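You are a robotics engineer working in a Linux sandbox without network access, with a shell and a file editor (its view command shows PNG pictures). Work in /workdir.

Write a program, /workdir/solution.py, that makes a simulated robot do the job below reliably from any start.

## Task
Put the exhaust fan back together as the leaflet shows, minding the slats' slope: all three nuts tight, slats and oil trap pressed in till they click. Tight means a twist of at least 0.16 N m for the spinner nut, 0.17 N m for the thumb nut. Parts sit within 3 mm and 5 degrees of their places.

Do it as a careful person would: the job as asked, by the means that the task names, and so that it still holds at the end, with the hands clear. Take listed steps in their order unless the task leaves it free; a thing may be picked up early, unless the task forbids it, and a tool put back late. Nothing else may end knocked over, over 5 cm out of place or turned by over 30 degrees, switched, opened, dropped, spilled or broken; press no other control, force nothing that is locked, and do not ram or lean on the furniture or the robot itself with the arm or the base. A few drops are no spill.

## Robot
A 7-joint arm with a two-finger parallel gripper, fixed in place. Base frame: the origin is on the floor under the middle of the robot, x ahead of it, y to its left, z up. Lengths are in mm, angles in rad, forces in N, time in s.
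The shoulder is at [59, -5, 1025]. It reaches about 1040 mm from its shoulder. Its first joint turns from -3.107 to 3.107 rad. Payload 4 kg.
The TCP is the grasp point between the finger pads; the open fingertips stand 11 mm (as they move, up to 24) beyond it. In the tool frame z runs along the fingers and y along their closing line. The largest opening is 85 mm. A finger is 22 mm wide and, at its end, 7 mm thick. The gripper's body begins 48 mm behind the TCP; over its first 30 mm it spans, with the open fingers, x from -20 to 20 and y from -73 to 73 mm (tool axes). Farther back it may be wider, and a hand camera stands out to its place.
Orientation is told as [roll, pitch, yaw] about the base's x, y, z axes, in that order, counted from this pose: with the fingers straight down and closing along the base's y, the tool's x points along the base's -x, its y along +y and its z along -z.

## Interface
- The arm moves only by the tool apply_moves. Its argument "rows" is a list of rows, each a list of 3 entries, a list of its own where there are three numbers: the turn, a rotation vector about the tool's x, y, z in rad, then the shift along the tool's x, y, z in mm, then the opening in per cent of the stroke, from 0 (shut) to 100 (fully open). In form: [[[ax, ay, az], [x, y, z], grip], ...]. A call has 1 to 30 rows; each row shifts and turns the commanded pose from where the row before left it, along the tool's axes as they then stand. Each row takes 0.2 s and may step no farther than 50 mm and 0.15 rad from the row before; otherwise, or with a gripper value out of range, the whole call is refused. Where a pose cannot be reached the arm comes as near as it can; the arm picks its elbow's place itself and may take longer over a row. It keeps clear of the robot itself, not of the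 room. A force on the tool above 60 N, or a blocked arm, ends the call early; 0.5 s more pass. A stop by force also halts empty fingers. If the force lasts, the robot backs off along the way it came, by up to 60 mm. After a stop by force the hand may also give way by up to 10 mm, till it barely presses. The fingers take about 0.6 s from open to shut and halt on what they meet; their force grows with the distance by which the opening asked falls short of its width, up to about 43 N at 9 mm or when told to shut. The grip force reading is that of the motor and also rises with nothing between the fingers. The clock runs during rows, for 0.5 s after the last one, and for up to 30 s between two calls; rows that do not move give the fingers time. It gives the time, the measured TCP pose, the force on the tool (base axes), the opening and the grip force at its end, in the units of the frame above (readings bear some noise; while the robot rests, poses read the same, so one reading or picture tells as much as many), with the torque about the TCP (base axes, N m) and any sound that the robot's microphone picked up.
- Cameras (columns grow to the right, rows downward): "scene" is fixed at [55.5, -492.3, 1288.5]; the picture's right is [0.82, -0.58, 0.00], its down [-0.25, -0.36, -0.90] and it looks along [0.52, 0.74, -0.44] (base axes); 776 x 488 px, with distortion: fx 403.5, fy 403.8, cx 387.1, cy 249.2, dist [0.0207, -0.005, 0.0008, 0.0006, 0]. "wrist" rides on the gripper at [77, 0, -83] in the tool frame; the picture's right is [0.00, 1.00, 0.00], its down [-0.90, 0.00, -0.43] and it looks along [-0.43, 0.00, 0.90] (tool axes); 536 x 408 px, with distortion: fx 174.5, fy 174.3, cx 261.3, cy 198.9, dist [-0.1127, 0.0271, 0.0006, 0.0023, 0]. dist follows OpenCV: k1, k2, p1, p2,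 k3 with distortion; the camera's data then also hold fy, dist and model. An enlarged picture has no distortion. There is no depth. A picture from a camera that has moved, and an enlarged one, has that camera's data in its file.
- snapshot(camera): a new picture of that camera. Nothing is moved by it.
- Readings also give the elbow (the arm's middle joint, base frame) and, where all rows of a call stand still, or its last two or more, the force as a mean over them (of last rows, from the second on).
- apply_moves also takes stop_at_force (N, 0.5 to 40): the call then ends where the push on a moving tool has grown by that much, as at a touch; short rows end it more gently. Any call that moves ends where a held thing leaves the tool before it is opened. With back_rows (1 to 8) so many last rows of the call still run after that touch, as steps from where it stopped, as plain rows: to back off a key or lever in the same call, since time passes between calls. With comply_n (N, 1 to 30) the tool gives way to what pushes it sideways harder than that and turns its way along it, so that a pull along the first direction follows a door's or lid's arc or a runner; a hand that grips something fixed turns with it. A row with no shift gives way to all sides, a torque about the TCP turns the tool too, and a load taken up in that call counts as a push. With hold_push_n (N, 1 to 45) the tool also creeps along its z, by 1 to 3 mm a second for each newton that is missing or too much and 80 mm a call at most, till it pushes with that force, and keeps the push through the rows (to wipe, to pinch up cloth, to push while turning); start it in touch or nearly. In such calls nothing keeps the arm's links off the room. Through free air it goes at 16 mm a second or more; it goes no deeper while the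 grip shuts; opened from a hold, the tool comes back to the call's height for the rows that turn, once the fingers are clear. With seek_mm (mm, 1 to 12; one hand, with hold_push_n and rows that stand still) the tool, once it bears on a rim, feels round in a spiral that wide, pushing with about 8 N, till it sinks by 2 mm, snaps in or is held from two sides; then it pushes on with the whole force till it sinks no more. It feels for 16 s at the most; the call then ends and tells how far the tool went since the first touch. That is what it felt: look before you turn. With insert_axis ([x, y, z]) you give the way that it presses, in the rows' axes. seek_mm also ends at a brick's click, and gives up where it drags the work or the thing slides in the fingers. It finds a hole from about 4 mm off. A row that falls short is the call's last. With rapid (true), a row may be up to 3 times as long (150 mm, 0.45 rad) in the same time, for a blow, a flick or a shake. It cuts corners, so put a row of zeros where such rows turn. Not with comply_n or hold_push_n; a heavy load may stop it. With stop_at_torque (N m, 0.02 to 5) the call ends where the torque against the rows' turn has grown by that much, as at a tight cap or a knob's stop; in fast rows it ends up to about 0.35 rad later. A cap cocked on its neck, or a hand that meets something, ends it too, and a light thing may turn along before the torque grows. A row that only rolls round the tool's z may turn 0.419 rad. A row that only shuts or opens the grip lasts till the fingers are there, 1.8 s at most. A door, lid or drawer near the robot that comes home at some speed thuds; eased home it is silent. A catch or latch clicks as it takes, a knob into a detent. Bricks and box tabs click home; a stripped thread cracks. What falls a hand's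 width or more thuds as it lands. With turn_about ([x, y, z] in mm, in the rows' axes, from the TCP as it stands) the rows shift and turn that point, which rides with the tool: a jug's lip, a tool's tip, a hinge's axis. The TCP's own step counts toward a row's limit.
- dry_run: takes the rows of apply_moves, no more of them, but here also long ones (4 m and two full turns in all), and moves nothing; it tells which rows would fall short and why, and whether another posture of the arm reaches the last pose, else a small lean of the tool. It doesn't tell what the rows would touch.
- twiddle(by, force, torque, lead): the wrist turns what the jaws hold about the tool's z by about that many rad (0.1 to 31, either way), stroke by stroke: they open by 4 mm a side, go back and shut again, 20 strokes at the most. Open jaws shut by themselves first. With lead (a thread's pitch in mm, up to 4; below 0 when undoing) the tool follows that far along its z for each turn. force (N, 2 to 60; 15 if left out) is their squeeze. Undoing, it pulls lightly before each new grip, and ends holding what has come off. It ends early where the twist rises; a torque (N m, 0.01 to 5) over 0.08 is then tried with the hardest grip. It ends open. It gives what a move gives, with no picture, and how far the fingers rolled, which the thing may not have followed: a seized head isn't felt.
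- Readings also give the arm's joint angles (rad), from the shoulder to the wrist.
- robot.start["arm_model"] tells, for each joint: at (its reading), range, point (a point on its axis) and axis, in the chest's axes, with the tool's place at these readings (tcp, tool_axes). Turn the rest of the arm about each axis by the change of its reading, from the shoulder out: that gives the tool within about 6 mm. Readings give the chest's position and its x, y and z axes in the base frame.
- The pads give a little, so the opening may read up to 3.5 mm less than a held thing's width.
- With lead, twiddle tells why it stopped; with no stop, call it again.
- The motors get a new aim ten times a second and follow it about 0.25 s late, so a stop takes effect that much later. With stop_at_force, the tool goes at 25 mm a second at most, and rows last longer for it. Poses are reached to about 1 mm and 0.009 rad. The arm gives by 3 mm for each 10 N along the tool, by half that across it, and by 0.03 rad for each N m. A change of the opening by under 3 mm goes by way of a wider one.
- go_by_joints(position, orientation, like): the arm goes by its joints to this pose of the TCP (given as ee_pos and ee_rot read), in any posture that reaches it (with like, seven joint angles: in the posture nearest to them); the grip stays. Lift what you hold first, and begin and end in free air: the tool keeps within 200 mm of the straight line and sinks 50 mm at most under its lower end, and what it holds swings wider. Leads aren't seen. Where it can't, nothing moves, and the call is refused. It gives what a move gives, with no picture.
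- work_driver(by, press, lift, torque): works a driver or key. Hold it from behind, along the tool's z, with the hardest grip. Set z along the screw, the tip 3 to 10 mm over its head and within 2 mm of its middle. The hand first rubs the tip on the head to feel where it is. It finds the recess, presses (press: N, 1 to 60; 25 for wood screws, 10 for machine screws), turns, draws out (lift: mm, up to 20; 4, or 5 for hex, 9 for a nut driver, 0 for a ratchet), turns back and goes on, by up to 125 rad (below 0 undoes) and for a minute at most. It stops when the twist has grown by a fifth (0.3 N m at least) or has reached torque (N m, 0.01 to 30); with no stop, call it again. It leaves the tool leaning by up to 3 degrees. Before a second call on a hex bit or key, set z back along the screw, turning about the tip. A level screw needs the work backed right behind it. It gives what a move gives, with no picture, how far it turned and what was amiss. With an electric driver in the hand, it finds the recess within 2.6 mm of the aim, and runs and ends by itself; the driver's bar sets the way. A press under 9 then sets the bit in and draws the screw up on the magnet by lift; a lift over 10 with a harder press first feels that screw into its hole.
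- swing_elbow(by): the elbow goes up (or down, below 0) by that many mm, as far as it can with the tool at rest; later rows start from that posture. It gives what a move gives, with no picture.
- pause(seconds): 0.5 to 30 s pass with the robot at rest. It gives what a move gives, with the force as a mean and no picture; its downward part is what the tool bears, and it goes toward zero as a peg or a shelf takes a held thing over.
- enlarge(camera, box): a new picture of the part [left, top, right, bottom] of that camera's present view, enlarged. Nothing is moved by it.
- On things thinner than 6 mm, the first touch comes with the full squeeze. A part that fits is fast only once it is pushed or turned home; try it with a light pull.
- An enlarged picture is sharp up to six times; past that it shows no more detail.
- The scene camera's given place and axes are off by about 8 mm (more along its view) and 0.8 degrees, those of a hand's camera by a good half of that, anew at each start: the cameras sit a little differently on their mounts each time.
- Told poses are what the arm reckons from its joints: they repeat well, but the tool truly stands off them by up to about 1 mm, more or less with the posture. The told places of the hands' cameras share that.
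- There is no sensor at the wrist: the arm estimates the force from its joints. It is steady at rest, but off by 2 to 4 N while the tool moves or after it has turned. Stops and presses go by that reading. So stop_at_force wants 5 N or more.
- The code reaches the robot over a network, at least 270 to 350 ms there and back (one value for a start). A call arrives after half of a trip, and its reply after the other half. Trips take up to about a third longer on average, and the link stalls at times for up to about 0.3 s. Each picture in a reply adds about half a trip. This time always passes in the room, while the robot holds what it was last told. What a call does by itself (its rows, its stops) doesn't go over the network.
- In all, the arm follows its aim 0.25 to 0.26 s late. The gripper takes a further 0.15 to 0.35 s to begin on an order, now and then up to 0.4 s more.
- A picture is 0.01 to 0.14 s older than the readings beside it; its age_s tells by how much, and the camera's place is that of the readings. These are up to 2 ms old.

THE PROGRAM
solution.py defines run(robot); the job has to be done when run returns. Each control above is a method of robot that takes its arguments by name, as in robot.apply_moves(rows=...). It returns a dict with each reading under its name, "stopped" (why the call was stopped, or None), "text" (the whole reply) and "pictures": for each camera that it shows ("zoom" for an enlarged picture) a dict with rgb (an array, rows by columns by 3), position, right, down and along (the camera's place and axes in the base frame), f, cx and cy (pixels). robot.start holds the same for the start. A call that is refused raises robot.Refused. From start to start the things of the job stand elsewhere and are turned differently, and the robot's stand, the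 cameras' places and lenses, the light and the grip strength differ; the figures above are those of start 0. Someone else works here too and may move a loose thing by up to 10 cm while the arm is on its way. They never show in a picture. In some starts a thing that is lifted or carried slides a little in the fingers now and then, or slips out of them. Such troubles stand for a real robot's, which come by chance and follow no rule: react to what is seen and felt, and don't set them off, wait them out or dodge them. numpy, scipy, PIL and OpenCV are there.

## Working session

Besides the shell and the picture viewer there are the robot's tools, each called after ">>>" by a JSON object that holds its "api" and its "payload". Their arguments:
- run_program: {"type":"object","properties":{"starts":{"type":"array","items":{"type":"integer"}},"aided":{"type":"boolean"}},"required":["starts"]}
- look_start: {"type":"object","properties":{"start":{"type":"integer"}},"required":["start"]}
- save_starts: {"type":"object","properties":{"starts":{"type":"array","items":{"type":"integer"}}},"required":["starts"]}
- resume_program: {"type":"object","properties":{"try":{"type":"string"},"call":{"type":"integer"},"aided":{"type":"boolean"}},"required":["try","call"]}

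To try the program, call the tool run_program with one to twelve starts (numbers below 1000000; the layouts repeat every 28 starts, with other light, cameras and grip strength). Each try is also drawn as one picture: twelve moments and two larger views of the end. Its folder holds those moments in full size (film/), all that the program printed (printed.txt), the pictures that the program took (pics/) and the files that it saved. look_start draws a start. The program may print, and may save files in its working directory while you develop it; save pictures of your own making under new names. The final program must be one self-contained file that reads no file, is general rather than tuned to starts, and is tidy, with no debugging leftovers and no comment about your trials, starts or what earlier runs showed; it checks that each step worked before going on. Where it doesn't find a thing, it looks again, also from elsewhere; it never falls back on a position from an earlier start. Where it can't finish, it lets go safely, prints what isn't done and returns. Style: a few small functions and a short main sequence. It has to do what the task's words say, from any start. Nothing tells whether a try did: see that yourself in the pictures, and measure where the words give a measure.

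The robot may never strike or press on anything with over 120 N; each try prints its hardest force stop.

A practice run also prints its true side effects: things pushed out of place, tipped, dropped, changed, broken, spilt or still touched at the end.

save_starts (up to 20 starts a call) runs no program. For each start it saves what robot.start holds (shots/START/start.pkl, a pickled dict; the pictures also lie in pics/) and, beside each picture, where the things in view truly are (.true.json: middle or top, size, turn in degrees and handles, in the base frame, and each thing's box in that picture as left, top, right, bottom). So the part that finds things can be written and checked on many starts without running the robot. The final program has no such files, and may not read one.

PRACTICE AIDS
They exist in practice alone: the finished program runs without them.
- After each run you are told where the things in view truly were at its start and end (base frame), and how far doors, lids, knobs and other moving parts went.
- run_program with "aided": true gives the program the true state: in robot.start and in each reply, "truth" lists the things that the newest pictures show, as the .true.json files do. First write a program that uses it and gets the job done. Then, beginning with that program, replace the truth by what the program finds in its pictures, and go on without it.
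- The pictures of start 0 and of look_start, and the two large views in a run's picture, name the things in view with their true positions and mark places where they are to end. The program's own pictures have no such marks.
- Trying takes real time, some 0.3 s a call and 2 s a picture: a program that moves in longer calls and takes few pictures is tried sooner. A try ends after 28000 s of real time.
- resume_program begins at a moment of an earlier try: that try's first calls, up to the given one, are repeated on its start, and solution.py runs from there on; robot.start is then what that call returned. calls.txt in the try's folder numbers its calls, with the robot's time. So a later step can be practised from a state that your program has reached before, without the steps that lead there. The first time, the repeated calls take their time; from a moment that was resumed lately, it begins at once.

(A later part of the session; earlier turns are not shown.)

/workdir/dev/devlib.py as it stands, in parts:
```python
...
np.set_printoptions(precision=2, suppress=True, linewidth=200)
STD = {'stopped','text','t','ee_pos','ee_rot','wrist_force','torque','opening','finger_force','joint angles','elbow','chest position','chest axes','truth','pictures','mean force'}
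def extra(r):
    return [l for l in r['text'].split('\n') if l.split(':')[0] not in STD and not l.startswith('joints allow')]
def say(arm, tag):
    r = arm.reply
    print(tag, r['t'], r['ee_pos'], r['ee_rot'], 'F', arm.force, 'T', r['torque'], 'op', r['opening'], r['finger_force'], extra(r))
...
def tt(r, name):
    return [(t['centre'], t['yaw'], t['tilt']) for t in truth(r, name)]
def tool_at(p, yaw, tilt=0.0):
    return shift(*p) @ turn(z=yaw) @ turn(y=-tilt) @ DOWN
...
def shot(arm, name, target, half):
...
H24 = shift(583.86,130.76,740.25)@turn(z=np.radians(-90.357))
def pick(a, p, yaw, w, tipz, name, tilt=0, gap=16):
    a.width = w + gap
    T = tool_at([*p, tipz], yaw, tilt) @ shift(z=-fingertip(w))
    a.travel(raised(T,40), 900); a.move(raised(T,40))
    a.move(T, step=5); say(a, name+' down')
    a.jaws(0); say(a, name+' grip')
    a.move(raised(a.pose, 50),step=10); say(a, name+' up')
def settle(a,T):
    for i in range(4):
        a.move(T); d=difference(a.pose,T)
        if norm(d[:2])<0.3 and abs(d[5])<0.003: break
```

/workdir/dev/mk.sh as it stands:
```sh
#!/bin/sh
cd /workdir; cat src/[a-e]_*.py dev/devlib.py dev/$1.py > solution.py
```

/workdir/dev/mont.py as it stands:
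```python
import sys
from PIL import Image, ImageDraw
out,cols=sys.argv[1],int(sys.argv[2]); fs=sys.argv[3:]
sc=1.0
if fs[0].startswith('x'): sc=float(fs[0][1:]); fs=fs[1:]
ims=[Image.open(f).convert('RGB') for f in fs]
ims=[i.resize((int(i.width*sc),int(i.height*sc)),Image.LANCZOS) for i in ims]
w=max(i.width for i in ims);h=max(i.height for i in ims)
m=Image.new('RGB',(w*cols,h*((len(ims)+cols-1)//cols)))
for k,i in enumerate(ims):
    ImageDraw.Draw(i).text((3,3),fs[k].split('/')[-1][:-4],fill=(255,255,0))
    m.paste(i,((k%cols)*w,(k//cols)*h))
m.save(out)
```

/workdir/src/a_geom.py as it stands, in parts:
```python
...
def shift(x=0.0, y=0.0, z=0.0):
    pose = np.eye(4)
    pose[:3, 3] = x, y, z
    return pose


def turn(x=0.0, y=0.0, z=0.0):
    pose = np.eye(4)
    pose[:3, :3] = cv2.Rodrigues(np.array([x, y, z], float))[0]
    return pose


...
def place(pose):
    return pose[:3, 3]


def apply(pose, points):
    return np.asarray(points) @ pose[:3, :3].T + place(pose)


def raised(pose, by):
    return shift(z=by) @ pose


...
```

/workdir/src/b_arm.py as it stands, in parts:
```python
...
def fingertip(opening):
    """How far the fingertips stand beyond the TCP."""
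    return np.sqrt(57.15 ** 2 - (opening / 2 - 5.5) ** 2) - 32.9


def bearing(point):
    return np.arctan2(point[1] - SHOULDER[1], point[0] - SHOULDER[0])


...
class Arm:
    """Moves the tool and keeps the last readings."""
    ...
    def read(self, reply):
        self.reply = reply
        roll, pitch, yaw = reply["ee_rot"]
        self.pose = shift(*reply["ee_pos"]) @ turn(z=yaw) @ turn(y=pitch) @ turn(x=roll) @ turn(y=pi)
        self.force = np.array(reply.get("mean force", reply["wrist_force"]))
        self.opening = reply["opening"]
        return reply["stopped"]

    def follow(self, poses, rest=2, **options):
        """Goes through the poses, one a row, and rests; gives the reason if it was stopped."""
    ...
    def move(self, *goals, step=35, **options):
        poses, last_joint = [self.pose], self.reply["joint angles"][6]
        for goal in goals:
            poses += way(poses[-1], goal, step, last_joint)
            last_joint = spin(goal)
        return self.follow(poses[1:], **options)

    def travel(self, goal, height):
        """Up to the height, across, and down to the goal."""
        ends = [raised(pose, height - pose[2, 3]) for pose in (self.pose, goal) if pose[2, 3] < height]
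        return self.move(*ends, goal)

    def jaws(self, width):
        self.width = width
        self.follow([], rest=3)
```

>>> {"api": "run_program", "payload": {"starts": [24], "aided": true}}

```text
start 24: the program ran to its end; ended at 175 s after 77 calls; force stops 0; side effects: fan spinner is still touched; picture: runs/010_start24/film.png
truly, at the start (base frame, mm): fan housing middle [570.0, 132.0, 795.0], turned -90.0 degrees; shaft spacer middle [423.0, 584.0, 745.0], turned 167.0 degrees; fan rotor middle [652.0, -118.0, 757.0], turned -91.0 degrees; fibre washer middle [504.0, 555.0, 742.0], turned -79.0 degrees; louvre frame middle [590.0, 390.0, 752.0], turned -90.0 degrees; spinner nut middle [695.0, -245.0, 754.0], turned 89.0 degrees; thumb nut middle [373.0, 220.0, 747.0], turned 148.0 degrees; thumb nut middle [363.0, 544.0, 747.0], turned 68.0 degrees; louvre slat middle [383.0, -100.0, 759.0], turned -105.0 degrees; louvre slat middle [440.0, -156.0, 762.0], turned -91.0 degrees; louvre slat middle [482.0, -213.0, 757.0], turned 91.0 degrees; louvre slat middle [635.0, -352.0, 758.0], turned -18.0 degrees; louvre slat middle [551.0, -157.0, 762.0], turned -91.0 degrees; oil trap middle [623.0, -244.0, 766.0], turned -1.0 degrees; frame tray middle [545.0, 390.0, 746.0], turned -90.0 degrees
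truly, at the end (base frame, mm): fan housing middle [569.0, 131.0, 795.0], turned -90.0 degrees; fan rotor middle [585.0, 131.0, 797.0], turned -73.0 degrees; fibre washer middle [584.0, 130.0, 812.0], turned -93.0 degrees; louvre frame middle [590.0, 390.0, 752.0], turned -90.0 degrees; spinner nut middle [584.0, 131.0, 833.0], turned -128.0 degrees; thumb nut middle [373.0, 220.0, 747.0], turned 148.0 degrees; thumb nut middle [363.0, 544.0, 747.0], turned 68.0 degrees; louvre slat middle [383.0, -100.0, 759.0], turned -105.0 degrees; louvre slat middle [440.0, -156.0, 762.0], turned -91.0 degrees; louvre slat middle [482.0, -213.0, 757.0], turned 91.0 degrees; louvre slat middle [635.0, -352.0, 758.0], turned -18.0 degrees; louvre slat middle [551.0, -157.0, 762.0], turned -91.0 degrees; oil trap middle [623.0, -244.0, 766.0], turned -1.0 degrees; frame tray middle [545.0, 390.0, 746.0], turned -90.0 degrees; rotor tray middle [555.0, -157.0, 745.0], turned -91.0 degrees; fan leaflet middle [921.0, -111.0, 873.0], turned -86.0 degrees
r up 105.8 [502.9, 552.7, 813.7] [-0.004, -0.004, -2.644] F [-1.64 -1.63  0.3 ] T [0.19, -0.28, -0.1] op 24.5 38.9 []
[([585.0, 131.0, 836.0], -92.0, 1)]
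z0=848.3 117.1 [583.5, 131.3, 850.0] [0.0, 0.003, -2.843] F [-0.24 -0.78  0.87] T [-0.07, -0.02, -0.09] op 24.5 39.1 []
seek 125.4 [582.4, 129.9, 834.0] [-0.005, 0.012, -2.838] F [-0.78 -1.56  5.67] T [0.01, 0.17, -0.11] op 24.5 38.7 ['the tool went since the first touch: [-0.8, -1.1, 0.1]', 'stopped in row 5: it sank and bears again, or is held from two sides; the commanded pose is now the measured one']
open 127.2 [582.3, 129.9, 834.0] [-0.005, 0.012, -2.838] F [ 0.43 -0.95 -1.02] T [0.03, 0.12, -0.14] op 40.3 0.1 []
[([584.0, 130.0, 812.0], -93.0, 0)] [([569.0, 131.0, 795.0], -90.0, 0)]
spinner down 138.0 [693.8, -245.4, 770.0] [-0.002, 0.002, 2.843] F [ 0.65 -0.51 -0.36] T [0.1, 0.1, -0.08] op 48.0 0.0 []
spinner grip 139.8 [693.8, -245.5, 770.1] [-0.002, 0.002, 2.843] F [ 0.42 -0.59 -0.68] T [0.04, 0.14, -0.11] op 30.4 38.4 []
spinner up 142.2 [693.7, -245.7, 820.0] [-0.002, 0.002, 2.843] F [ 0.11 -0.5   0.36] T [0.01, 0.04, -0.05] op 30.4 39.1 []
[([586.0, 131.0, 847.0], 125.0, 0)]
z0=850.6 153.1 [583.8, 131.2, 853.2] [0.002, 0.003, -2.836] F [ 0.23 -1.03  0.29] T [-0.04, 0.08, -0.2] op 30.4 38.8 []
  pressed 155.9 [583.5, 130.7, 848.1] [0.002, 0.003, -2.838] F [-0.16 -0.45  2.93] T [-0.03, 0.11, -0.17] op 30.1 38.9 []
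[([584.0, 131.0, 832.0], 128.0, 0)]
cw 158.4 [583.4, 130.7, 848.0] [-0.004, 0.005, 2.843] F [ 0.2  -0.05  4.45] T [-0.05, 0.26, -0.07] op 30.1 38.9 []
cw 160.4 [583.4, 130.8, 847.9] [-0.005, 0.005, 2.241] F [-0.3  -1.35  5.11] T [0.06, -0.04, -0.05] op 30.1 38.9 []
cw 162.6 [583.5, 130.9, 847.7] [-0.005, 0.005, 1.641] F [ 1.46 -1.44  5.85] T [0.29, 0.39, -0.1] op 29.4 39.1 []
ccw 164.6 [583.4, 130.8, 847.8] [-0.007, 0.005, 2.236] F [ 0.2  -1.19  5.45] T [0.14, 0.16, -0.05] op 29.4 38.6 []
ccw 166.7 [583.4, 130.7, 847.9] [-0.005, 0.005, 2.841] F [-0.21 -1.16  4.8 ] T [0.04, 0.19, -0.08] op 29.4 39.2 []
ccw 168.7 [583.8, 130.7, 848.0] [0.0, 0.007, -2.841] F [-0.69 -0.99  5.92] T [0.26, 0.02, 0.03] op 29.4 39.1 []
ccw 170.7 [583.7, 130.9, 848.0] [0.0, 0.005, -2.245] F [-0.08 -0.2   4.59] T [-0.09, 0.21, -0.09] op 29.4 39.1 []
ccw 172.8 [583.7, 130.9, 848.1] [0.009, 0.0, -1.646] F [ 1.15 -1.91  6.68] T [0.14, 0.48, -0.09] op 29.4 38.7 []
ccw 174.8 [583.8, 130.9, 848.1] [0.005, -0.003, -1.044] F [ 1.95 -4.19  6.22] T [0.38, 0.49, -0.12] op 29.4 38.9 []
[([584.0, 131.0, 833.0], -128.0, 1)]
```

```bash
cd /workdir/runs/010_start24; head -n -11 printed.txt; python3 ../../dev/mont.py /workdir/view/a.png 5 x0.65 spa*.png rot*.png was*.png spi*.png
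```

```text
spacer down 14.9 [422.6, 583.3, 765.4] [0.005, 0.005, -2.641] F [-7.15  2.96  0.4 ] T [-0.34, -1.0, 0.11] op 38.4 0.1 []
spacer grip 16.9 [422.5, 583.2, 765.3] [0.005, 0.005, -2.641] F [-6.99  2.86  0.3 ] T [-0.35, -0.97, 0.11] op 22.0 38.7 []
spacer up 19.3 [422.0, 583.3, 814.8] [0.005, 0.005, -2.641] F [-8.22  3.06 -0.75] T [-0.41, -1.11, 0.03] op 22.0 38.3 []
[([583.0, 130.0, 839.0], 155.0, 0)]
off 2.5 z0=850.0 30.7 [583.7, 132.9, 853.0] [-0.003, 0.0, -2.838] F [-6.13  1.59  1.12] T [-0.09, -0.86, 0.06] op 22.0 38.7 []
  pressed 33.7 [583.9, 132.2, 847.2] [0.0, 0.0, -2.837] F [-6.89  0.96  4.86] T [-0.36, -0.92, 0.1] op 22.0 38.7 []
off 1.8 z0=850.0 39.4 [583.4, 132.6, 853.4] [0.0, -0.002, -2.838] F [-7.45  2.83  0.6 ] T [-0.25, -1.0, 0.1] op 22.0 38.2 []
  pressed 42.4 [584.2, 132.0, 847.5] [0.0, -0.004, -2.838] F [-7.5   2.82  3.24] T [-0.47, -0.86, 0.17] op 22.0 38.6 []
off 1.2 z0=850.0 48.1 [583.8, 131.8, 853.6] [0.002, 0.005, -2.836] F [-8.14  2.7  -0.55] T [-0.19, -1.2, 0.05] op 22.0 38.4 []
  pressed 51.1 [583.5, 131.8, 846.4] [0.002, 0.005, -2.836] F [-7.62  4.38  0.63] T [-0.46, -1.05, 0.16] op 22.0 38.5 []
deep 55.8 [583.6, 131.6, 799.4] [0.002, 0.007, -2.836] F [-0.12 -2.49  5.7 ] T [0.09, 0.17, -0.17] op 22.0 38.8 []
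open 58.0 [583.4, 131.6, 799.4] [0.001, 0.005, -2.836] F [ 1.46 -1.97  0.94] T [0.12, 0.18, -0.17] op 33.5 0.1 []
[([584.0, 132.0, 779.0], 156.0, 0)] [([570.0, 132.0, 795.0], -90.0, 0)]
rotor down 68.1 [650.4, -118.3, 781.9] [0.003, 0.004, 3.14] F [-0.91 -0.58  0.47] T [-0.06, -0.13, -0.1] op 51.5 0.1 []
rotor grip 69.9 [650.5, -118.3, 782.0] [0.003, 0.004, 3.14] F [-0.6   0.01  0.46] T [-0.1, -0.12, -0.11] op 36.0 39.0 []
rotor up 72.4 [650.7, -118.2, 831.5] [0.003, 0.004, 3.14] F [-0.61 -1.25  0.41] T [0.02, -0.02, -0.09] op 36.0 38.5 []
[([585.0, 131.0, 847.0], -73.0, 0)]
z0=862.4 77.7 [584.1, 132.8, 864.3] [-0.003, -0.001, -2.842] F [ 0.76 -1.78 -0.91] T [0.22, 0.13, -0.1] op 36.0 38.9 []
seek 88.2 [582.9, 131.3, 822.1] [-0.002, 0.02, -2.834] F [-0.1  -3.17  5.3 ] T [0.03, -0.04, -0.16] op 36.0 38.8 ['the tool went since the first touch: [-1.0, -0.6, 0.0]', 'stopped in row 5: it sank and bears again, or is held from two sides; the commanded pose is now the measured one']
open 90.1 [582.9, 131.3, 822.1] [-0.004, 0.02, -2.834] F [-0.28 -1.51  0.72] T [0.03, -0.07, -0.16] op 47.7 0.0 []
[([585.0, 132.0, 797.0], -73.0, 0)] [([569.0, 131.0, 795.0], -90.0, 0)]
washer down 101.4 [503.2, 552.9, 764.2] [0.002, 0.0, -2.642] F [ 1.51 -0.64  1.59] T [0.21, 0.25, 0.0] op 41.5 0.0 []
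washer grip 103.4 [503.2, 552.6, 764.2] [-0.004, -0.004, -2.644] F [ 0.92 -0.59  0.48] T [0.12, 0.14, -0.08] op 24.5 38.5 []
washer up 105.8 [502.9, 552.7, 813.7] [-0.004, -0.004, -2.644] F [-1.64 -1.63  0.3 ] T [0.19, -0.28, -0.1] op 24.5 38.9 []
[([585.0, 131.0, 836.0], -92.0, 1)]
z0=848.3 117.1 [583.5, 131.3, 850.0] [0.0, 0.003, -2.843] F [-0.24 -0.78  0.87] T [-0.07, -0.02, -0.09] op 24.5 39.1 []
seek 125.4 [582.4, 129.9, 834.0] [-0.005, 0.012, -2.838] F [-0.78 -1.56  5.67] T [0.01, 0.17, -0.11] op 24.5 38.7 ['the tool went since the first touch: [-0.8, -1.1, 0.1]', 'stopped in row 5: it sank and bears again, or is held from two sides; the commanded pose is now the measured one']
open 127.2 [582.3, 129.9, 834.0] [-0.005, 0.012, -2.838] F [ 0.43 -0.95 -1.02] T [0.03, 0.12, -0.14] op 40.3 0.1 []
[([584.0, 130.0, 812.0], -93.0, 0)] [([569.0, 131.0, 795.0], -90.0, 0)]
spinner down 138.0 [693.8, -245.4, 770.0] [-0.002, 0.002, 2.843] F [ 0.65 -0.51 -0.36] T [0.1, 0.1, -0.08] op 48.0 0.0 []
spinner grip 139.8 [693.8, -245.5, 770.1] [-0.002, 0.002, 2.843] F [ 0.42 -0.59 -0.68] T [0.04, 0.14, -0.11] op 30.4 38.4 []
spinner up 142.2 [693.7, -245.7, 820.0] [-0.002, 0.002, 2.843] F [ 0.11 -0.5   0.36] T [0.01, 0.04, -0.05] op 30.4 39.1 []
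[([586.0, 131.0, 847.0], 125.0, 0)]
z0=850.6 153.1 [583.8, 131.2, 853.2] [0.002, 0.003, -2.836] F [ 0.23 -1.03  0.29] T [-0.04, 0.08, -0.2] op 30.4 38.8 []
  pressed 155.9 [583.5, 130.7, 848.1] [0.002, 0.003, -2.838] F [-0.16 -0.45  2.93] T [-0.03, 0.11, -0.17] op 30.1 38.9 []
```

View /workdir/view/a.png

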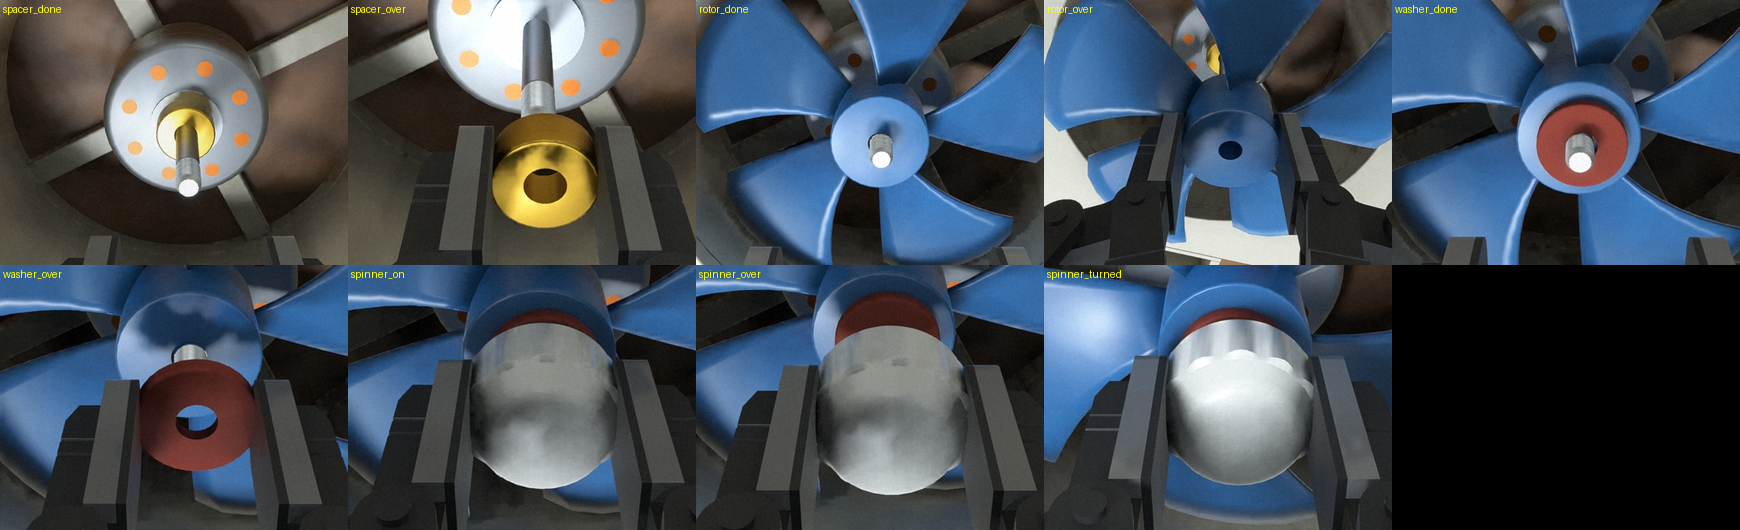

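```bash
cd /workdir && cat > dev/e4.py <<'E'
def run(robot):
    a = Arm(robot); S=place(H24)[:2]; a.width=0
    for k in range(3):
        a.read(robot.twiddle(by=31,force=15,torque=0.25,lead=1.25)); say(a,'tw')
        print(tt(shot(a,f'tw{k}',[*S,825],30),'spinner nut'))
        if 'twist' in a.reply['text']: break
    a.width=46; a.move(raised(a.pose,60))
    r=shot(a,'spinner_done',[*S,825],50); print(tt(r,'spinner nut'),tt(r,'fan housing'),tt(r,'fan rotor'))
    F=shift(589.45,389.49,743.6)@turn(z=np.radians(-89.93))
    g=apply(F,[91.5,0,0])
    pick(a,g[:2],0.0,27,745,'frame')
    G=inv(F)@tool_at([*g[:2],745+fingertip(27)],0.0)
    r=shot(a,'frame_held',apply(a.pose,[0,-60,20]),100); print(tt(r,'louvre frame'))
    T=raised(H24,84)@G
    a.travel(raised(T,45),920); settle(a,raised(T,33)); say(a,'over')
    r=shot(a,'frame_over',apply(a.pose,[0,-60,20]),100); print(tt(r,'louvre frame'))
    r=shot(a,'frame_over1',apply(H24,[91,94,120]),30); r=shot(a,'frame_over2',apply(H24,[-91,94,120]),30)
    a.move(raised(a.pose,-12),step=1,rest=3); say(a,f'pressed {T[2,3]+27:.1f}')
    r=shot(a,'frame_on',apply(a.pose,[0,-60,20]),100); print(tt(r,'louvre frame'))
    a.follow([],rest=1)
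E
dev/mk.sh e4
```

```text
(no output)
```

>>> {"api": "resume_program", "payload": {"try": "runs/010_start24", "call": 76, "aided": true}}

```text
start 24: the program crashed; ended at 377 s after 22 calls; force stops 0; side effects: fan frame is still touched; picture: runs/011_start24/film.png
truly, at the start (base frame, mm): fan housing middle [570.0, 132.0, 795.0], turned -90.0 degrees; shaft spacer middle [423.0, 584.0, 745.0], turned 167.0 degrees; fan rotor middle [652.0, -118.0, 757.0], turned -91.0 degrees; fibre washer middle [504.0, 555.0, 742.0], turned -79.0 degrees; louvre frame middle [590.0, 390.0, 752.0], turned -90.0 degrees; spinner nut middle [695.0, -245.0, 754.0], turned 89.0 degrees; thumb nut middle [373.0, 220.0, 747.0], turned 148.0 degrees; thumb nut middle [363.0, 544.0, 747.0], turned 68.0 degrees; louvre slat middle [383.0, -100.0, 759.0], turned -105.0 degrees; louvre slat middle [440.0, -156.0, 762.0], turned -91.0 degrees; louvre slat middle [482.0, -213.0, 757.0], turned 91.0 degrees; louvre slat middle [635.0, -352.0, 758.0], turned -18.0 degrees; louvre slat middle [551.0, -157.0, 762.0], turned -91.0 degrees; oil trap middle [623.0, -244.0, 766.0], turned -1.0 degrees; frame tray middle [545.0, 390.0, 746.0], turned -90.0 degrees
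truly, at the end (base frame, mm): fan housing middle [569.0, 131.0, 795.0], turned -90.0 degrees; fan rotor middle [585.0, 131.0, 797.0], turned -73.0 degrees; louvre frame middle [584.0, 131.0, 866.0], turned -90.0 degrees; spinner nut middle [584.0, 131.0, 825.0], turned -141.0 degrees; thumb nut middle [373.0, 220.0, 747.0], turned 148.0 degrees; thumb nut middle [363.0, 544.0, 747.0], turned 68.0 degrees; louvre slat middle [383.0, -100.0, 759.0], turned -105.0 degrees; louvre slat middle [440.0, -156.0, 762.0], turned -91.0 degrees; louvre slat middle [482.0, -213.0, 757.0], turned 91.0 degrees; louvre slat middle [635.0, -352.0, 758.0], turned -18.0 degrees; louvre slat middle [551.0, -157.0, 762.0], turned -91.0 degrees; oil trap middle [623.0, -244.0, 766.0], turned -1.0 degrees; rotor tray middle [555.0, -157.0, 745.0], turned -91.0 degrees; fan leaflet middle [921.0, -111.0, 873.0], turned -86.0 degrees; frame tray middle [545.0, 390.0, 746.0], turned -90.0 degrees
tw 239.7 [584.3, 130.7, 845.3] [0.0, 0.012, 0.011] F [ 6.38 -2.97 -0.01] T [0.24, 0.78, -0.17] op 45.0 0.0 ['fingers rolled: 17.802', 'strokes: 6']
[([584.0, 131.0, 829.0], -66.0, 0)]
tw 312.4 [584.1, 130.8, 842.5] [0.007, -0.01, 0.005] F [ 8.13 -3.52  0.09] T [0.38, 0.99, -0.13] op 45.0 0.1 ['fingers rolled: 15.708', 'strokes: 6']
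[([584.0, 131.0, 826.0], 113.0, 0)]
tw 350.7 [583.7, 130.6, 842.4] [-0.011, 0.005, 2.916] F [-0.85 -2.01  0.96] T [0.11, -0.16, 0.04] op 44.3 0.0 ['fingers rolled: 4.276', 'strokes: 4']
[([584.0, 131.0, 825.0], -141.0, 0)]
[([584.0, 131.0, 825.0], -141.0, 0)] [([569.0, 131.0, 795.0], -90.0, 0)] [([585.0, 131.0, 797.0], -73.0, 0)]
frame down 361.0 [589.5, 298.2, 768.6] [-0.002, 0.005, -3.142] F [-0.32 -0.95  1.67] T [0.07, 0.03, -0.07] op 43.7 0.0 []
frame grip 363.0 [589.2, 298.2, 768.6] [-0.005, 0.002, -3.142] F [-0.1  -1.48  1.79] T [0.15, 0.08, -0.11] op 26.7 39.0 []
frame up 365.5 [588.7, 298.1, 818.2] [-0.002, 0.002, -3.142] F [ 0.23 -0.88 -0.02] T [-0.1, 0.06, -0.04] op 26.7 39.1 []
[([589.0, 389.0, 801.0], -90.0, 0)]
over 375.3 [582.9, 39.5, 882.9] [0.0, 0.0, 3.134] F [ 0.14 -0.85  0.31] T [-0.05, 0.0, 0.0] op 26.7 38.9 []
[([584.0, 131.0, 866.0], -90.0, 0)]
Traceback (most recent call last):
  File "solution.py", line 437, in run
    r=shot(a,'frame_over1',apply(H24,[91,94,120]),30); r=shot(a,'frame_over2',apply(H24,[-91,94,120]),30)
                                                         ~~~~^^^^^^^^^^^^^^^^^^^^^^^^^^^^^^^^^^^^^^^^^^^^
  File "solution.py", line 385, in shot
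    r = arm.robot.enlarge(camera='wrist', box=[int(max(0,u - hw)), int(max(0,v - hh)), int(min(536,u + hw)), int(min(408,v + hh))])
Refused: -51 is not a number from 0 to 536
```

```bash
cd /workdir && tail -24 runs/011_start24/calls.txt | tr '\n' ';'; sed -i "s/^STD = {'stopped',/STD = {/" dev/devlib.py; cat > dev/e5.py <<'E'
def run(robot):
    print(robot.start['stopped'])
    a = Arm(robot); S=place(H24)[:2]
    def tq(tag):
        r=robot.pause(seconds=1.0); print(tag,r['ee_pos'][2],r['ee_rot'][2],a.reply['torque'][2],r['torque'][2],r['opening'],r['mean force'] if 'mean force' in r else r['wrist_force'],extra(a.reply))
    a.move(tool_at([*S,841],0.8)); tq('open'); tq('open')
    a.jaws(0); tq('shut'); tq('shut')
    for k in range(14):
        a.follow([a.pose@turn(z=0.05 if k<8 else 0.15)]); tq(k)
        if k%4==3:
            r=shot(a,f't{k}',[*S,825],130); print(tt(r,'spinner nut'),tt(r,'fan housing'),tt(r,'fan rotor'))
    r=shot(a,f't{k}',[*S,825],130); print(tt(r,'spinner nut'),tt(r,'fan housing'),tt(r,'fan rotor'))
    a.jaws(45); tq('open')
E
dev/mk.sh e5
```

```text
74 170.7 s apply_moves;75 172.8 s apply_moves;76 174.8 s apply_moves;77 239.7 s twiddle;78 240.1 s enlarge;79 312.4 s twiddle;80 312.8 s enlarge;81 350.7 s twiddle;82 351.0 s enlarge;83 353.3 s apply_moves;84 353.6 s enlarge;85 356.5 s apply_moves;86 358.0 s apply_moves;87 361.0 s apply_moves;88 363.0 s apply_moves;89 365.5 s apply_moves;90 365.8 s enlarge;91 369.6 s apply_moves;92 371.0 s apply_moves;93 372.5 s apply_moves;94 373.9 s apply_moves;95 375.3 s apply_moves;96 375.6 s enlarge;97 376.1 s enlarge;
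```

>>> {"api": "resume_program", "payload": {"try": "runs/011_start24", "call": 81, "aided": true}}

```text
start 24: the program ran to its end; ended at 416 s after 40 calls; force stops 0; side effects: none; picture: runs/012_start24/film.png
truly, at the start (base frame, mm): fan housing middle [570.0, 132.0, 795.0], turned -90.0 degrees; shaft spacer middle [423.0, 584.0, 745.0], turned 167.0 degrees; fan rotor middle [652.0, -118.0, 757.0], turned -91.0 degrees; fibre washer middle [504.0, 555.0, 742.0], turned -79.0 degrees; louvre frame middle [590.0, 390.0, 752.0], turned -90.0 degrees; spinner nut middle [695.0, -245.0, 754.0], turned 89.0 degrees; thumb nut middle [373.0, 220.0, 747.0], turned 148.0 degrees; thumb nut middle [363.0, 544.0, 747.0], turned 68.0 degrees; louvre slat middle [383.0, -100.0, 759.0], turned -105.0 degrees; louvre slat middle [440.0, -156.0, 762.0], turned -91.0 degrees; louvre slat middle [482.0, -213.0, 757.0], turned 91.0 degrees; louvre slat middle [635.0, -352.0, 758.0], turned -18.0 degrees; louvre slat middle [551.0, -157.0, 762.0], turned -91.0 degrees; oil trap middle [623.0, -244.0, 766.0], turned -1.0 degrees; frame tray middle [545.0, 390.0, 746.0], turned -90.0 degrees
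truly, at the end (base frame, mm): fan housing middle [569.0, 135.0, 795.0], turned -112.0 degrees; fan rotor middle [584.0, 130.0, 797.0], turned -95.0 degrees; louvre frame middle [593.0, 396.0, 752.0], turned -90.0 degrees; spinner nut middle [583.0, 130.0, 825.0], turned -165.0 degrees; thumb nut middle [373.0, 220.0, 747.0], turned 148.0 degrees; thumb nut middle [363.0, 544.0, 747.0], turned 68.0 degrees; louvre slat middle [383.0, -100.0, 759.0], turned -105.0 degrees; louvre slat middle [440.0, -156.0, 762.0], turned -91.0 degrees; louvre slat middle [482.0, -213.0, 757.0], turned 91.0 degrees; louvre slat middle [635.0, -352.0, 758.0], turned -18.0 degrees; louvre slat middle [551.0, -157.0, 762.0], turned -91.0 degrees; oil trap middle [623.0, -244.0, 766.0], turned -1.0 degrees; frame tray middle [548.0, 396.0, 746.0], turned -90.0 degrees; rotor tray middle [555.0, -157.0, 745.0], turned -91.0 degrees; fan leaflet middle [921.0, -111.0, 873.0], turned -86.0 degrees
the twist at the wrist rose to the torque asked for
open 840.7 -2.34 -0.09 -0.08 44.3 [-0.18, -1.54, 0.45] []
open 840.7 -2.34 -0.09 -0.1 44.3 [-0.5, -1.31, 0.47] []
shut 840.8 -2.34 -0.11 -0.1 31.6 [-0.48, -1.51, 0.8] []
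shut 840.8 -2.34 -0.11 -0.1 31.6 [-0.4, -1.66, 0.9] []
0 840.8 -2.379 0.13 0.13 31.6 [0.01, -1.4, 0.92] []
1 840.8 -2.426 0.47 0.23 31.9 [1.04, -2.52, 0.28] []
2 840.6 -2.477 0.45 0.3 31.9 [0.72, -1.96, 0.21] []
3 840.5 -2.532 0.45 0.28 31.9 [1.19, -1.73, 1.9] []
[([584.0, 131.0, 825.0], -143.0, 0)] [([569.0, 131.0, 795.0], -90.0, 0)] [([585.0, 131.0, 797.0], -73.0, 0)]
4 840.6 -2.58 0.33 0.24 31.9 [2.61, 0.06, 1.54] []
5 840.6 -2.641 0.23 -0.01 31.6 [2.59, -1.45, 0.69] []
6 840.5 -2.688 0.13 0.0 31.3 [1.58, -1.63, 1.59] []
7 840.4 -2.74 0.19 0.02 31.3 [1.75, -2.59, 0.92] []
[([584.0, 131.0, 825.0], -143.0, 0)] [([569.0, 131.0, 795.0], -90.0, 0)] [([585.0, 131.0, 797.0], -73.0, 0)]
8 840.4 -2.889 0.22 0.14 29.4 [0.75, 1.0, 0.35] []
9 840.1 -3.025 0.58 0.59 30.7 [-3.18, -1.98, 0.53] []
10 840.3 3.098 0.15 0.06 31.3 [1.72, -2.73, -1.71] []
11 840.2 2.948 0.06 -0.02 31.3 [0.03, 0.8, -2.63] []
[([584.0, 131.0, 825.0], -157.0, 0)] [([570.0, 134.0, 795.0], -103.0, 0)] [([585.0, 131.0, 797.0], -86.0, 0)]
12 840.2 2.807 0.43 0.29 31.6 [-3.29, -4.28, -0.56] []
13 840.4 2.653 0.39 0.25 31.9 [-2.46, -3.22, -0.73] []
[([583.0, 130.0, 825.0], -165.0, 0)] [([569.0, 135.0, 796.0], -112.0, 0)] [([584.0, 130.0, 797.0], -95.0, 0)]
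open 841.1 2.642 -0.1 -0.09 45.6 [1.36, -2.17, 0.93] []
```

```bash
cd /workdir && cat > dev/e6.py <<'E'
def run(robot):
    a = Arm(robot); a.width=0
    F=shift(589.45,389.49,743.6)@turn(z=np.radians(-89.93)); g=apply(F,[91.5,0,0])
    G=inv(F)@tool_at([*g[:2],745+fingertip(27)],0.0)
    T=raised(H24,84)@G
    a.move(raised(a.pose,-10),step=1,rest=3); say(a,f'pressed {T[2,3]+27:.1f}')
    r=shot(a,'frame_on',apply(a.pose,[0,-60,20]),100); print(tt(r,'louvre frame'))
    a.move(raised(a.pose,T[2,3]-a.pose[2,3]-1),step=2,rest=3,stop_at_force=15); say(a,f'down {T[2,3]:.1f}')
    a.jaws(42); a.move(raised(a.pose,60))
    r=shot(a,'frame_done',apply(H24,[0,0,100]),130); print(tt(r,'louvre frame'),tt(r,'fan housing'))
    for name,p,sx,tilt in (('n1',[373.3,218.7],91,0.0),('n2',[363,543],-91,0.45)):
        S=apply(H24,[sx,94,111]); 
        pick(a,p,bearing(p)+(1.2 if tilt else 0),25,743+8*np.sin(tilt),name,tilt)
        T=tool_at(S+[0,0,3+8*np.sin(tilt)],bearing(S)+0.7,tilt)@shift(z=-fingertip(25))
        a.travel(raised(T,15),920); r=shot(a,name+'_over',S+[0,0,15],25); print(tt(r,'thumb nut'),S)
        settle(a,raised(T,3)); say(a,f'z0 {T[2,3]:.1f}'); a.move(raised(a.pose,-7),step=1,rest=3); say(a,'pressed')
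        r=shot(a,name+'_on',S+[0,0,5],25); print(tt(r,'thumb nut'))
        if not tilt:
            for k in range(4):
                a.read(robot.twiddle(by=31,force=15,torque=0.28,lead=1.0)); say(a,'tw')
                if a.reply['stopped']: break
        else:
            T=a.pose; about=lambda t:shift(*S)@turn(z=-t)@shift(*-S)
            for k in range(6):
                a.follow([raised(about(t)@T,-t/2/pi) for t in np.linspace(0,1.4,11)[1:]],stop_at_torque=0.3); say(a,'fw')
                a.jaws(36); say(a,'  op'); T=raised(T,-1.4/2/pi)
                a.follow([about(t)@T for t in np.linspace(1.4,0,11)[1:]]); a.jaws(0); say(a,'  sh')
        a.jaws(40); a.move(raised(a.pose,50))
        r=shot(a,name+'_done',S,25); print(tt(r,'thumb nut'),tt(r,'fan housing'))
    pick(a,[635.05,-352.3],np.radians(-18.3),18,740+18,'slat')
    S=apply(H24,[0,0,100]); T=tool_at(S+[0,0,18+fingertip(18)],np.radians(-90.36))
    a.travel(raised(T,15),930); r=shot(a,'slat_over',S+[0,0,30],75); print(tt(r,'louvre slat'),S); shot(a,'slat_over2',S+[0,0,35],25)
    settle(a,raised(T,3)); say(a,f'z0 {T[2,3]:.1f}')
    for k in range(9):
        a.move(raised(a.pose,-2.5),step=1,rest=3); say(a,'press')
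        if a.force[2]>30: break
    a.jaws(32); a.move(raised(a.pose,50)); r=shot(a,'slat_done',S+[0,0,10],75); print(tt(r,'louvre slat'))
    pick(a,[622.7,-245.1],0,27,744+36,'trap')
    S=apply(H24,[0,-119.4,84]); T=tool_at(S+[0,0,36+fingertip(27)],np.radians(-90.36))
    a.travel(raised(T,22),960); r=shot(a,'trap_over',S+[0,0,40],45); print(tt(r,'oil trap'),S)
    settle(a,raised(T,3)); say(a,f'z0 {T[2,3]:.1f}')
    for d in (7,10,10,5,3,3,3,2,2,2):
        a.move(raised(a.pose,-d),step=1,rest=3); say(a,'press')
        if a.force[2]>25: break
    r=shot(a,'trap_in',S+[0,0,10],45); print(tt(r,'oil trap'))
    a.jaws(40); a.move(raised(a.pose,50)); r=shot(a,'trap_done',S+[0,0,10],45); print(tt(r,'oil trap'))
E
dev/mk.sh e6
```

```text
(no output)
```

>>> {"api": "resume_program", "payload": {"try": "runs/011_start24", "call": 95, "aided": true}}

```text
start 24: the program ran to its end; ended at 651 s after 98 calls; force stops 0; side effects: none; picture: runs/013_start24/film.png
truly, at the start (base frame, mm): fan housing middle [570.0, 132.0, 795.0], turned -90.0 degrees; shaft spacer middle [423.0, 584.0, 745.0], turned 167.0 degrees; fan rotor middle [652.0, -118.0, 757.0], turned -91.0 degrees; fibre washer middle [504.0, 555.0, 742.0], turned -79.0 degrees; louvre frame middle [590.0, 390.0, 752.0], turned -90.0 degrees; spinner nut middle [695.0, -245.0, 754.0], turned 89.0 degrees; thumb nut middle [373.0, 220.0, 747.0], turned 148.0 degrees; thumb nut middle [363.0, 544.0, 747.0], turned 68.0 degrees; louvre slat middle [383.0, -100.0, 759.0], turned -105.0 degrees; louvre slat middle [440.0, -156.0, 762.0], turned -91.0 degrees; louvre slat middle [482.0, -213.0, 757.0], turned 91.0 degrees; louvre slat middle [635.0, -352.0, 758.0], turned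 -18.0 degrees; louvre slat middle [551.0, -157.0, 762.0], turned -91.0 degrees; oil trap middle [623.0, -244.0, 766.0], turned -1.0 degrees; frame tray middle [545.0, 390.0, 746.0], turned -90.0 degrees
truly, at the end (base frame, mm): fan housing middle [570.0, 131.0, 795.0], turned -90.0 degrees; fan rotor middle [586.0, 131.0, 797.0], turned -73.0 degrees; louvre frame middle [584.0, 131.0, 833.0], turned -90.0 degrees; spinner nut middle [584.0, 131.0, 825.0], turned -141.0 degrees; thumb nut middle [397.0, 147.0, 747.0], turned 148.0 degrees; thumb nut middle [679.0, 221.0, 853.0], turned -126.0 degrees; louvre slat middle [383.0, -100.0, 759.0], turned -105.0 degrees; louvre slat middle [440.0, -156.0, 762.0], turned -91.0 degrees; louvre slat middle [482.0, -213.0, 757.0], turned 91.0 degrees; louvre slat middle [584.0, 131.0, 851.0], turned -90.0 degrees; louvre slat middle [551.0, -157.0, 762.0], turned -91.0 degrees; oil trap middle [465.0, 132.0, 814.0], turned -90.0 degrees; frame tray middle [545.0, 390.0, 746.0], turned -90.0 degrees; rotor tray middle [555.0, -157.0, 745.0], turned -91.0 degrees
, -0.002, 1.565] F [ 1.14 -1.01 -1.37] T [0.17, 0.23, -0.01] op 20.1 38.3 []
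press 590.3 [584.1, 130.6, 883.6] [0.004, 0.0, 1.564] F [ 0.45 -1.27  0.77] T [0.17, 0.14, -0.03] op 20.1 39.4 []
press 592.3 [584.5, 130.7, 883.1] [0.004, 0.005, 1.562] F [ 0.34 -1.12  5.35] T [-0.01, 0.16, -0.16] op 20.1 38.8 []
press 594.3 [584.4, 130.5, 877.8] [0.003, -0.002, 1.566] F [ 0.53 -2.17  0.14] T [0.31, 0.17, -0.05] op 20.1 39.1 []
press 596.3 [584.2, 130.4, 876.3] [0.0, -0.002, 1.566] F [ 2.7  -1.43  1.24] T [0.22, 0.23, -0.01] op 20.1 39.0 ['heard: snap']
press 598.3 [584.2, 130.4, 876.3] [0.002, -0.002, 1.566] F [ 1.09 -1.57  6.06] T [0.2, 0.25, -0.02] op 19.5 38.6 []
press 600.4 [584.2, 130.4, 876.3] [0.002, -0.002, 1.566] F [ 0.14 -1.69  9.21] T [0.18, 0.36, -0.03] op 19.5 39.1 []
press 602.4 [584.2, 130.4, 876.3] [0.002, -0.003, 1.566] F [-1.38 -2.15 14.15] T [0.17, 0.43, -0.03] op 19.5 39.3 []
press 604.4 [584.3, 130.4, 876.3] [0.002, -0.003, 1.566] F [-2.38 -2.36 17.39] T [0.17, 0.49, -0.02] op 19.5 39.0 []
press 606.5 [584.3, 130.4, 876.3] [0.002, -0.003, 1.566] F [-3.43 -2.54 20.67] T [0.18, 0.5, -0.02] op 19.5 38.5 []
[([383.0, -100.0, 759.0], -105.0, 11), ([440.0, -156.0, 762.0], -91.0, 0), ([482.0, -213.0, 757.0], 91.0, 58), ([584.0, 131.0, 851.0], -90.0, 0), ([551.0, -157.0, 762.0], -91.0, 0)]
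trap down 619.3 [621.3, -245.1, 802.9] [-0.002, 0.002, -3.138] F [-1.52  0.31  1.29] T [-0.03, -0.17, 0.01] op 43.1 0.0 []
trap grip 621.1 [621.2, -245.4, 803.5] [0.004, -0.003, -3.138] F [-1.28  0.07  0.7 ] T [-0.07, -0.1, 0.02] op 27.3 38.4 []
trap up 623.5 [621.7, -244.9, 853.4] [0.004, -0.003, -3.138] F [-0.94 -0.21 -0.19] T [0.03, -0.06, -0.04] op 27.3 38.8 []
[([464.0, 130.0, 868.0], -89.0, 0)] [464.46 131.5  824.25]
z0 883.9 630.3 [464.5, 131.8, 886.9] [0.005, 0.0, 1.562] F [ 0.45 -1.61  0.65] T [0.31, 0.14, -0.03] op 27.3 37.8 []
press 633.4 [464.7, 132.5, 879.6] [0.002, -0.004, 1.56] F [2.72 0.3  1.15] T [0.3, 0.19, 0.01] op 27.3 38.4 []
press 637.0 [464.7, 132.4, 869.9] [0.002, -0.005, 1.56] F [2.89 0.57 0.37] T [0.25, 0.21, 0.02] op 27.3 38.5 []
press 640.6 [464.5, 132.5, 864.6] [-0.003, -0.004, 1.56] F [1.2  0.14 8.13] T [0.31, 0.21, 0.05] op 27.3 38.4 []
press 643.3 [464.4, 132.5, 864.4] [-0.007, -0.004, 1.56] F [-3.06 -1.56 19.01] T [0.22, 0.1, 0.1] op 27.3 38.2 []
press 645.5 [464.4, 132.5, 864.3] [-0.01, -0.003, 1.56] F [-5.32 -2.19 25.34] T [0.17, -0.02, 0.08] op 27.3 38.8 []
[([465.0, 131.0, 827.0], -90.0, 1)]
[([465.0, 132.0, 814.0], -90.0, 0)]
```

```bash
cd /workdir/runs/013_start24; head -n -12 printed.txt | cut -c1-230; python3 ../../dev/mont.py /workdir/view/a.png 5 x0.65 fr*.png n?_*.png sl*.png tr*.png
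```

```text
pressed 876.3 378.9 [583.4, 38.9, 872.6] [0.0, 0.0, 3.135] F [ 0.05 -0.72  0.11] T [-0.14, 0.02, -0.07] op 26.7 38.9 []
[([585.0, 130.0, 856.0], -90.0, 0)]
down 849.3 383.5 [583.5, 39.0, 849.3] [-0.004, 0.001, 3.135] F [-1.49 -1.02  1.44] T [0.16, -0.56, 0.05] op 26.7 38.7 []
[([584.0, 131.0, 833.0], -90.0, 0)] [([569.0, 131.0, 795.0], -90.0, 0)]
n1 down 395.8 [372.6, 218.7, 766.7] [-0.006, -0.003, -2.532] F [ 0.13 -1.5   0.31] T [0.22, 0.07, 0.09] op 41.2 0.1 []
n1 grip 397.5 [372.7, 218.7, 766.8] [-0.006, -0.003, -2.532] F [ 0.49 -1.63  0.36] T [0.26, 0.05, 0.08] op 0.0 20.6 []
n1 up 400.0 [373.4, 218.4, 817.3] [-0.006, -0.003, -2.532] F [ 0.6  -0.76  0.22] T [0.15, 0.06, 0.07] op 0.0 20.2 []
[([397.0, 147.0, 747.0], 148.0, 0), ([363.0, 544.0, 747.0], 68.0, 0)] [677.29  39.18 851.25]
z0 878.1 407.5 [677.4, 39.1, 881.0] [0.0, 0.004, -2.379] F [-0.22 -1.96  0.41] T [0.27, 0.01, 0.08] op 0.0 20.2 []
pressed 410.5 [677.2, 39.5, 874.7] [0.002, -0.004, -2.379] F [-0.7   0.05  1.74] T [0.03, -0.07, 0.05] op 0.0 29.0 []
[([397.0, 147.0, 747.0], 148.0, 0), ([363.0, 544.0, 747.0], 68.0, 0)]
tw 470.8 [677.6, 39.5, 871.1] [0.005, -0.003, 2.546] F [ 0.99 -0.48 -0.6 ] T [0.1, 0.22, 0.05] op 12.7 0.0 ['fingers rolled: 7.243', 'strokes: 6', 'stopped: it turns too hard, or the strokes slip, at about 0.15 N m']
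[([397.0, 147.0, 747.0], 148.0, 0), ([363.0, 544.0, 747.0], 68.0, 0)] [([570.0, 131.0, 795.0], -90.0, 0)]
n2 down 485.5 [369.8, 535.7, 768.2] [0.002, 0.45, -0.878] F [ 5.77 -1.45 -0.29] T [0.24, 0.63, 0.22] op 41.2 0.0 []
n2 grip 487.4 [369.8, 535.7, 768.3] [-0.009, 0.451, -0.881] F [ 6.71 -1.92  0.23] T [0.25, 0.8, 0.19] op 23.9 38.4 []
n2 up 489.9 [370.1, 535.2, 817.9] [-0.007, 0.448, -0.881] F [ 4.99 -1.43 -1.95] T [0.34, 0.61, 0.16] op 23.9 38.7 []
[([397.0, 147.0, 747.0], 148.0, 0), ([677.0, 219.0, 871.0], -6.0, 1)] [678.43 221.17 851.25]
z0 879.2 496.4 [673.3, 212.4, 882.4] [-0.003, 0.447, -2.102] F [ 0.78 -1.74 -0.29] T [0.27, 0.11, 0.09] op 23.2 38.9 []
pressed 499.5 [673.5, 212.9, 875.2] [-0.002, 0.449, -2.102] F [ 0.73  0.1  -0.11] T [0.19, -0.07, 0.08] op 23.2 39.1 []
[([397.0, 147.0, 747.0], 148.0, 0), ([679.0, 221.0, 854.0], -6.0, 0)]
fw 503.2 [669.7, 224.1, 875.2] [-0.005, 0.443, 2.784] F [-2.82  1.1  -1.36] T [0.19, -0.49, 0.02] op 23.2 38.7 []
  op 505.1 [669.7, 224.1, 875.3] [-0.005, 0.443, 2.777] F [-2.62 -0.73 -0.29] T [0.15, -0.31, 0.01] op 36.3 0.1 []
  sh 510.1 [673.9, 212.8, 875.1] [0.005, 0.447, -2.098] F [ 2.67  0.41 -0.21] T [-0.11, 0.13, -0.05] op 24.5 38.8 []
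fw 513.3 [669.7, 224.5, 875.0] [0.002, 0.447, 2.784] F [-1.39 -1.76  2.06] T [0.19, -0.54, 0.13] op 24.5 38.6 []
  op 515.1 [669.0, 224.6, 874.2] [0.002, 0.447, 2.784] F [-3.11 -0.62  0.89] T [0.1, -0.41, 0.07] op 36.0 0.0 []
  sh 520.1 [674.0, 212.6, 875.3] [-0.005, 0.453, -2.105] F [-0.01  0.04  0.17] T [-0.05, -0.3, -0.11] op 24.8 38.8 []
fw 523.4 [670.0, 224.5, 875.2] [-0.004, 0.45, 2.784] F [-0.05 -2.2   3.35] T [0.17, -0.08, 0.07] op 24.8 39.1 []
  op 525.2 [669.3, 225.2, 874.4] [0.005, 0.447, 2.788] F [-1.47 -0.97  1.77] T [0.01, -0.15, 0.05] op 36.0 0.0 []
  sh 530.2 [674.0, 212.6, 874.6] [-0.003, 0.455, -2.105] F [ 0.58 -0.37  1.2 ] T [-0.09, 0.11, 0.01] op 24.8 38.5 []
fw 533.4 [669.9, 224.4, 874.4] [-0.002, 0.452, 2.777] F [ 0.65 -2.22  0.04] T [0.13, -0.28, 0.22] op 24.8 38.7 []
  op 535.2 [669.4, 225.3, 874.5] [0.0, 0.452, 2.782] F [-1.2  -1.33 -0.3 ] T [0.14, -0.14, 0.15] op 36.3 0.1 []
  sh 540.2 [673.9, 212.1, 874.3] [-0.002, 0.45, -2.101] F [ 0.92 -1.28  0.75] T [0.08, -0.07, 0.07] op 23.6 38.6 []
fw 543.4 [669.5, 224.6, 874.2] [0.0, 0.449, 2.782] F [-0.6  -1.42 -1.  ] T [0.09, -0.45, -0.01] op 23.2 39.3 []
  op 545.3 [668.6, 225.5, 874.2] [0.0, 0.449, 2.781] F [-1.76 -0.68 -0.8 ] T [0.16, -0.36, 0.03] op 36.3 0.2 []
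  sh 550.4 [674.0, 212.4, 874.2] [-0.002, 0.45, -2.101] F [ 1.36  0.83 -0.79] T [0.0, 0.04, -0.02] op 23.9 39.1 []
fw 553.8 [669.9, 224.5, 874.2] [0.0, 0.449, 2.784] F [-5.69 -2.65  2.28] T [0.27, -0.51, 0.02] op 23.9 38.8 []
  op 555.6 [669.9, 224.5, 874.2] [0.0, 0.449, 2.784] F [-4.86 -1.53  1.16] T [0.18, -0.43, 0.0] op 36.0 0.0 []
  sh 560.6 [674.3, 212.8, 874.3] [-0.002, 0.452, -2.103] F [ 0.7  -1.44  0.66] T [0.06, -0.05, -0.04] op 24.8 39.1 []
[([397.0, 147.0, 747.0], 148.0, 0), ([679.0, 221.0, 853.0], -126.0, 0)] [([570.0, 131.0, 795.0], -90.0, 0)]
slat down 573.9 [635.2, -352.2, 782.4] [0.002, -0.002, 2.82] F [-1.08  0.44  0.9 ] T [-0.14, -0.12, 0.08] op 33.5 0.1 []
slat grip 575.8 [635.3, -352.3, 782.8] [0.002, 0.0, 2.829] F [-1.68  0.99  1.11] T [-0.13, -0.21, 0.05] op 20.1 39.1 []
slat up 578.2 [635.1, -351.7, 832.2] [0.002, 0.0, 2.829] F [-1.86 -1.04 -0.21] T [0.11, -0.03, -0.07] op 20.1 38.6 []
[([383.0, -100.0, 759.0], -105.0, 11), ([440.0, -156.0, 762.0], -91.0, 0), ([482.0, -213.0, 757.0], 91.0, 58), ([584.0, 131.0, 875.0], -90.0, 0), ([551.0, -157.0, 762.0], -91.0, 0)] [583.86 130.76 840.25]
z0 882.4 588.3 [584.0, 130.9, 885.5] [0.003, -0.002, 1.565] F [ 1.14 -1.01 -1.37] T [0.17, 0.23, -0.01] op 20.1 38.3 []
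press 590.3 [584.1, 130.6, 883.6] [0.004, 0.0, 1.564] F [ 0.45 -1.27  0.77] T [0.17, 0.14, -0.03] op 20.1 39.4 []
press 592.3 [584.5, 130.7, 883.1] [0.004, 0.005, 1.562] F [ 0.34 -1.12  5.35] T [-0.01, 0.16, -0.16] op 20.1 38.8 []
press 594.3 [584.4, 130.5, 877.8] [0.003, -0.002, 1.566] F [ 0.53 -2.17  0.14] T [0.31, 0.17, -0.05] op 20.1 39.1 []
press 596.3 [584.2, 130.4, 876.3] [0.0, -0.002, 1.566] F [ 2.7  -1.43  1.24] T [0.22, 0.23, -0.01] op 20.1 39.0 ['heard: snap']
press 598.3 [584.2, 130.4, 876.3] [0.002, -0.002, 1.566] F [ 1.09 -1.57  6.06] T [0.2, 0.25, -0.02] op 19.5 38.6 []
press 600.4 [584.2, 130.4, 876.3] [0.002, -0.002, 1.566] F [ 0.14 -1.69  9.21] T [0.18, 0.36, -0.03] op 19.5 39.1 []
press 602.4 [584.2, 130.4, 876.3] [0.002, -0.003, 1.566] F [-1.38 -2.15 14.15] T [0.17, 0.43, -0.03] op 19.5 39.3 []
press 604.4 [584.3, 130.4, 876.3] [0.002, -0.003, 1.566] F [-2.38 -2.36 17.39] T [0.17, 0.49, -0.02] op 19.5 39.0 []
press 606.5 [584.3, 130.4, 876.3] [0.002, -0.003, 1.566] F [-3.43 -2.54 20.67] T [0.18, 0.5, -0.02] op 19.5 38.5 []
[([383.0, -100.0, 759.0], -105.0, 11), ([440.0, -156.0, 762.0], -91.0, 0), ([482.0, -213.0, 757.0], 91.0, 58), ([584.0, 131.0, 851.0], -90.0, 0), ([551.0, -157.0, 762.0], -91.0, 0)]
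```

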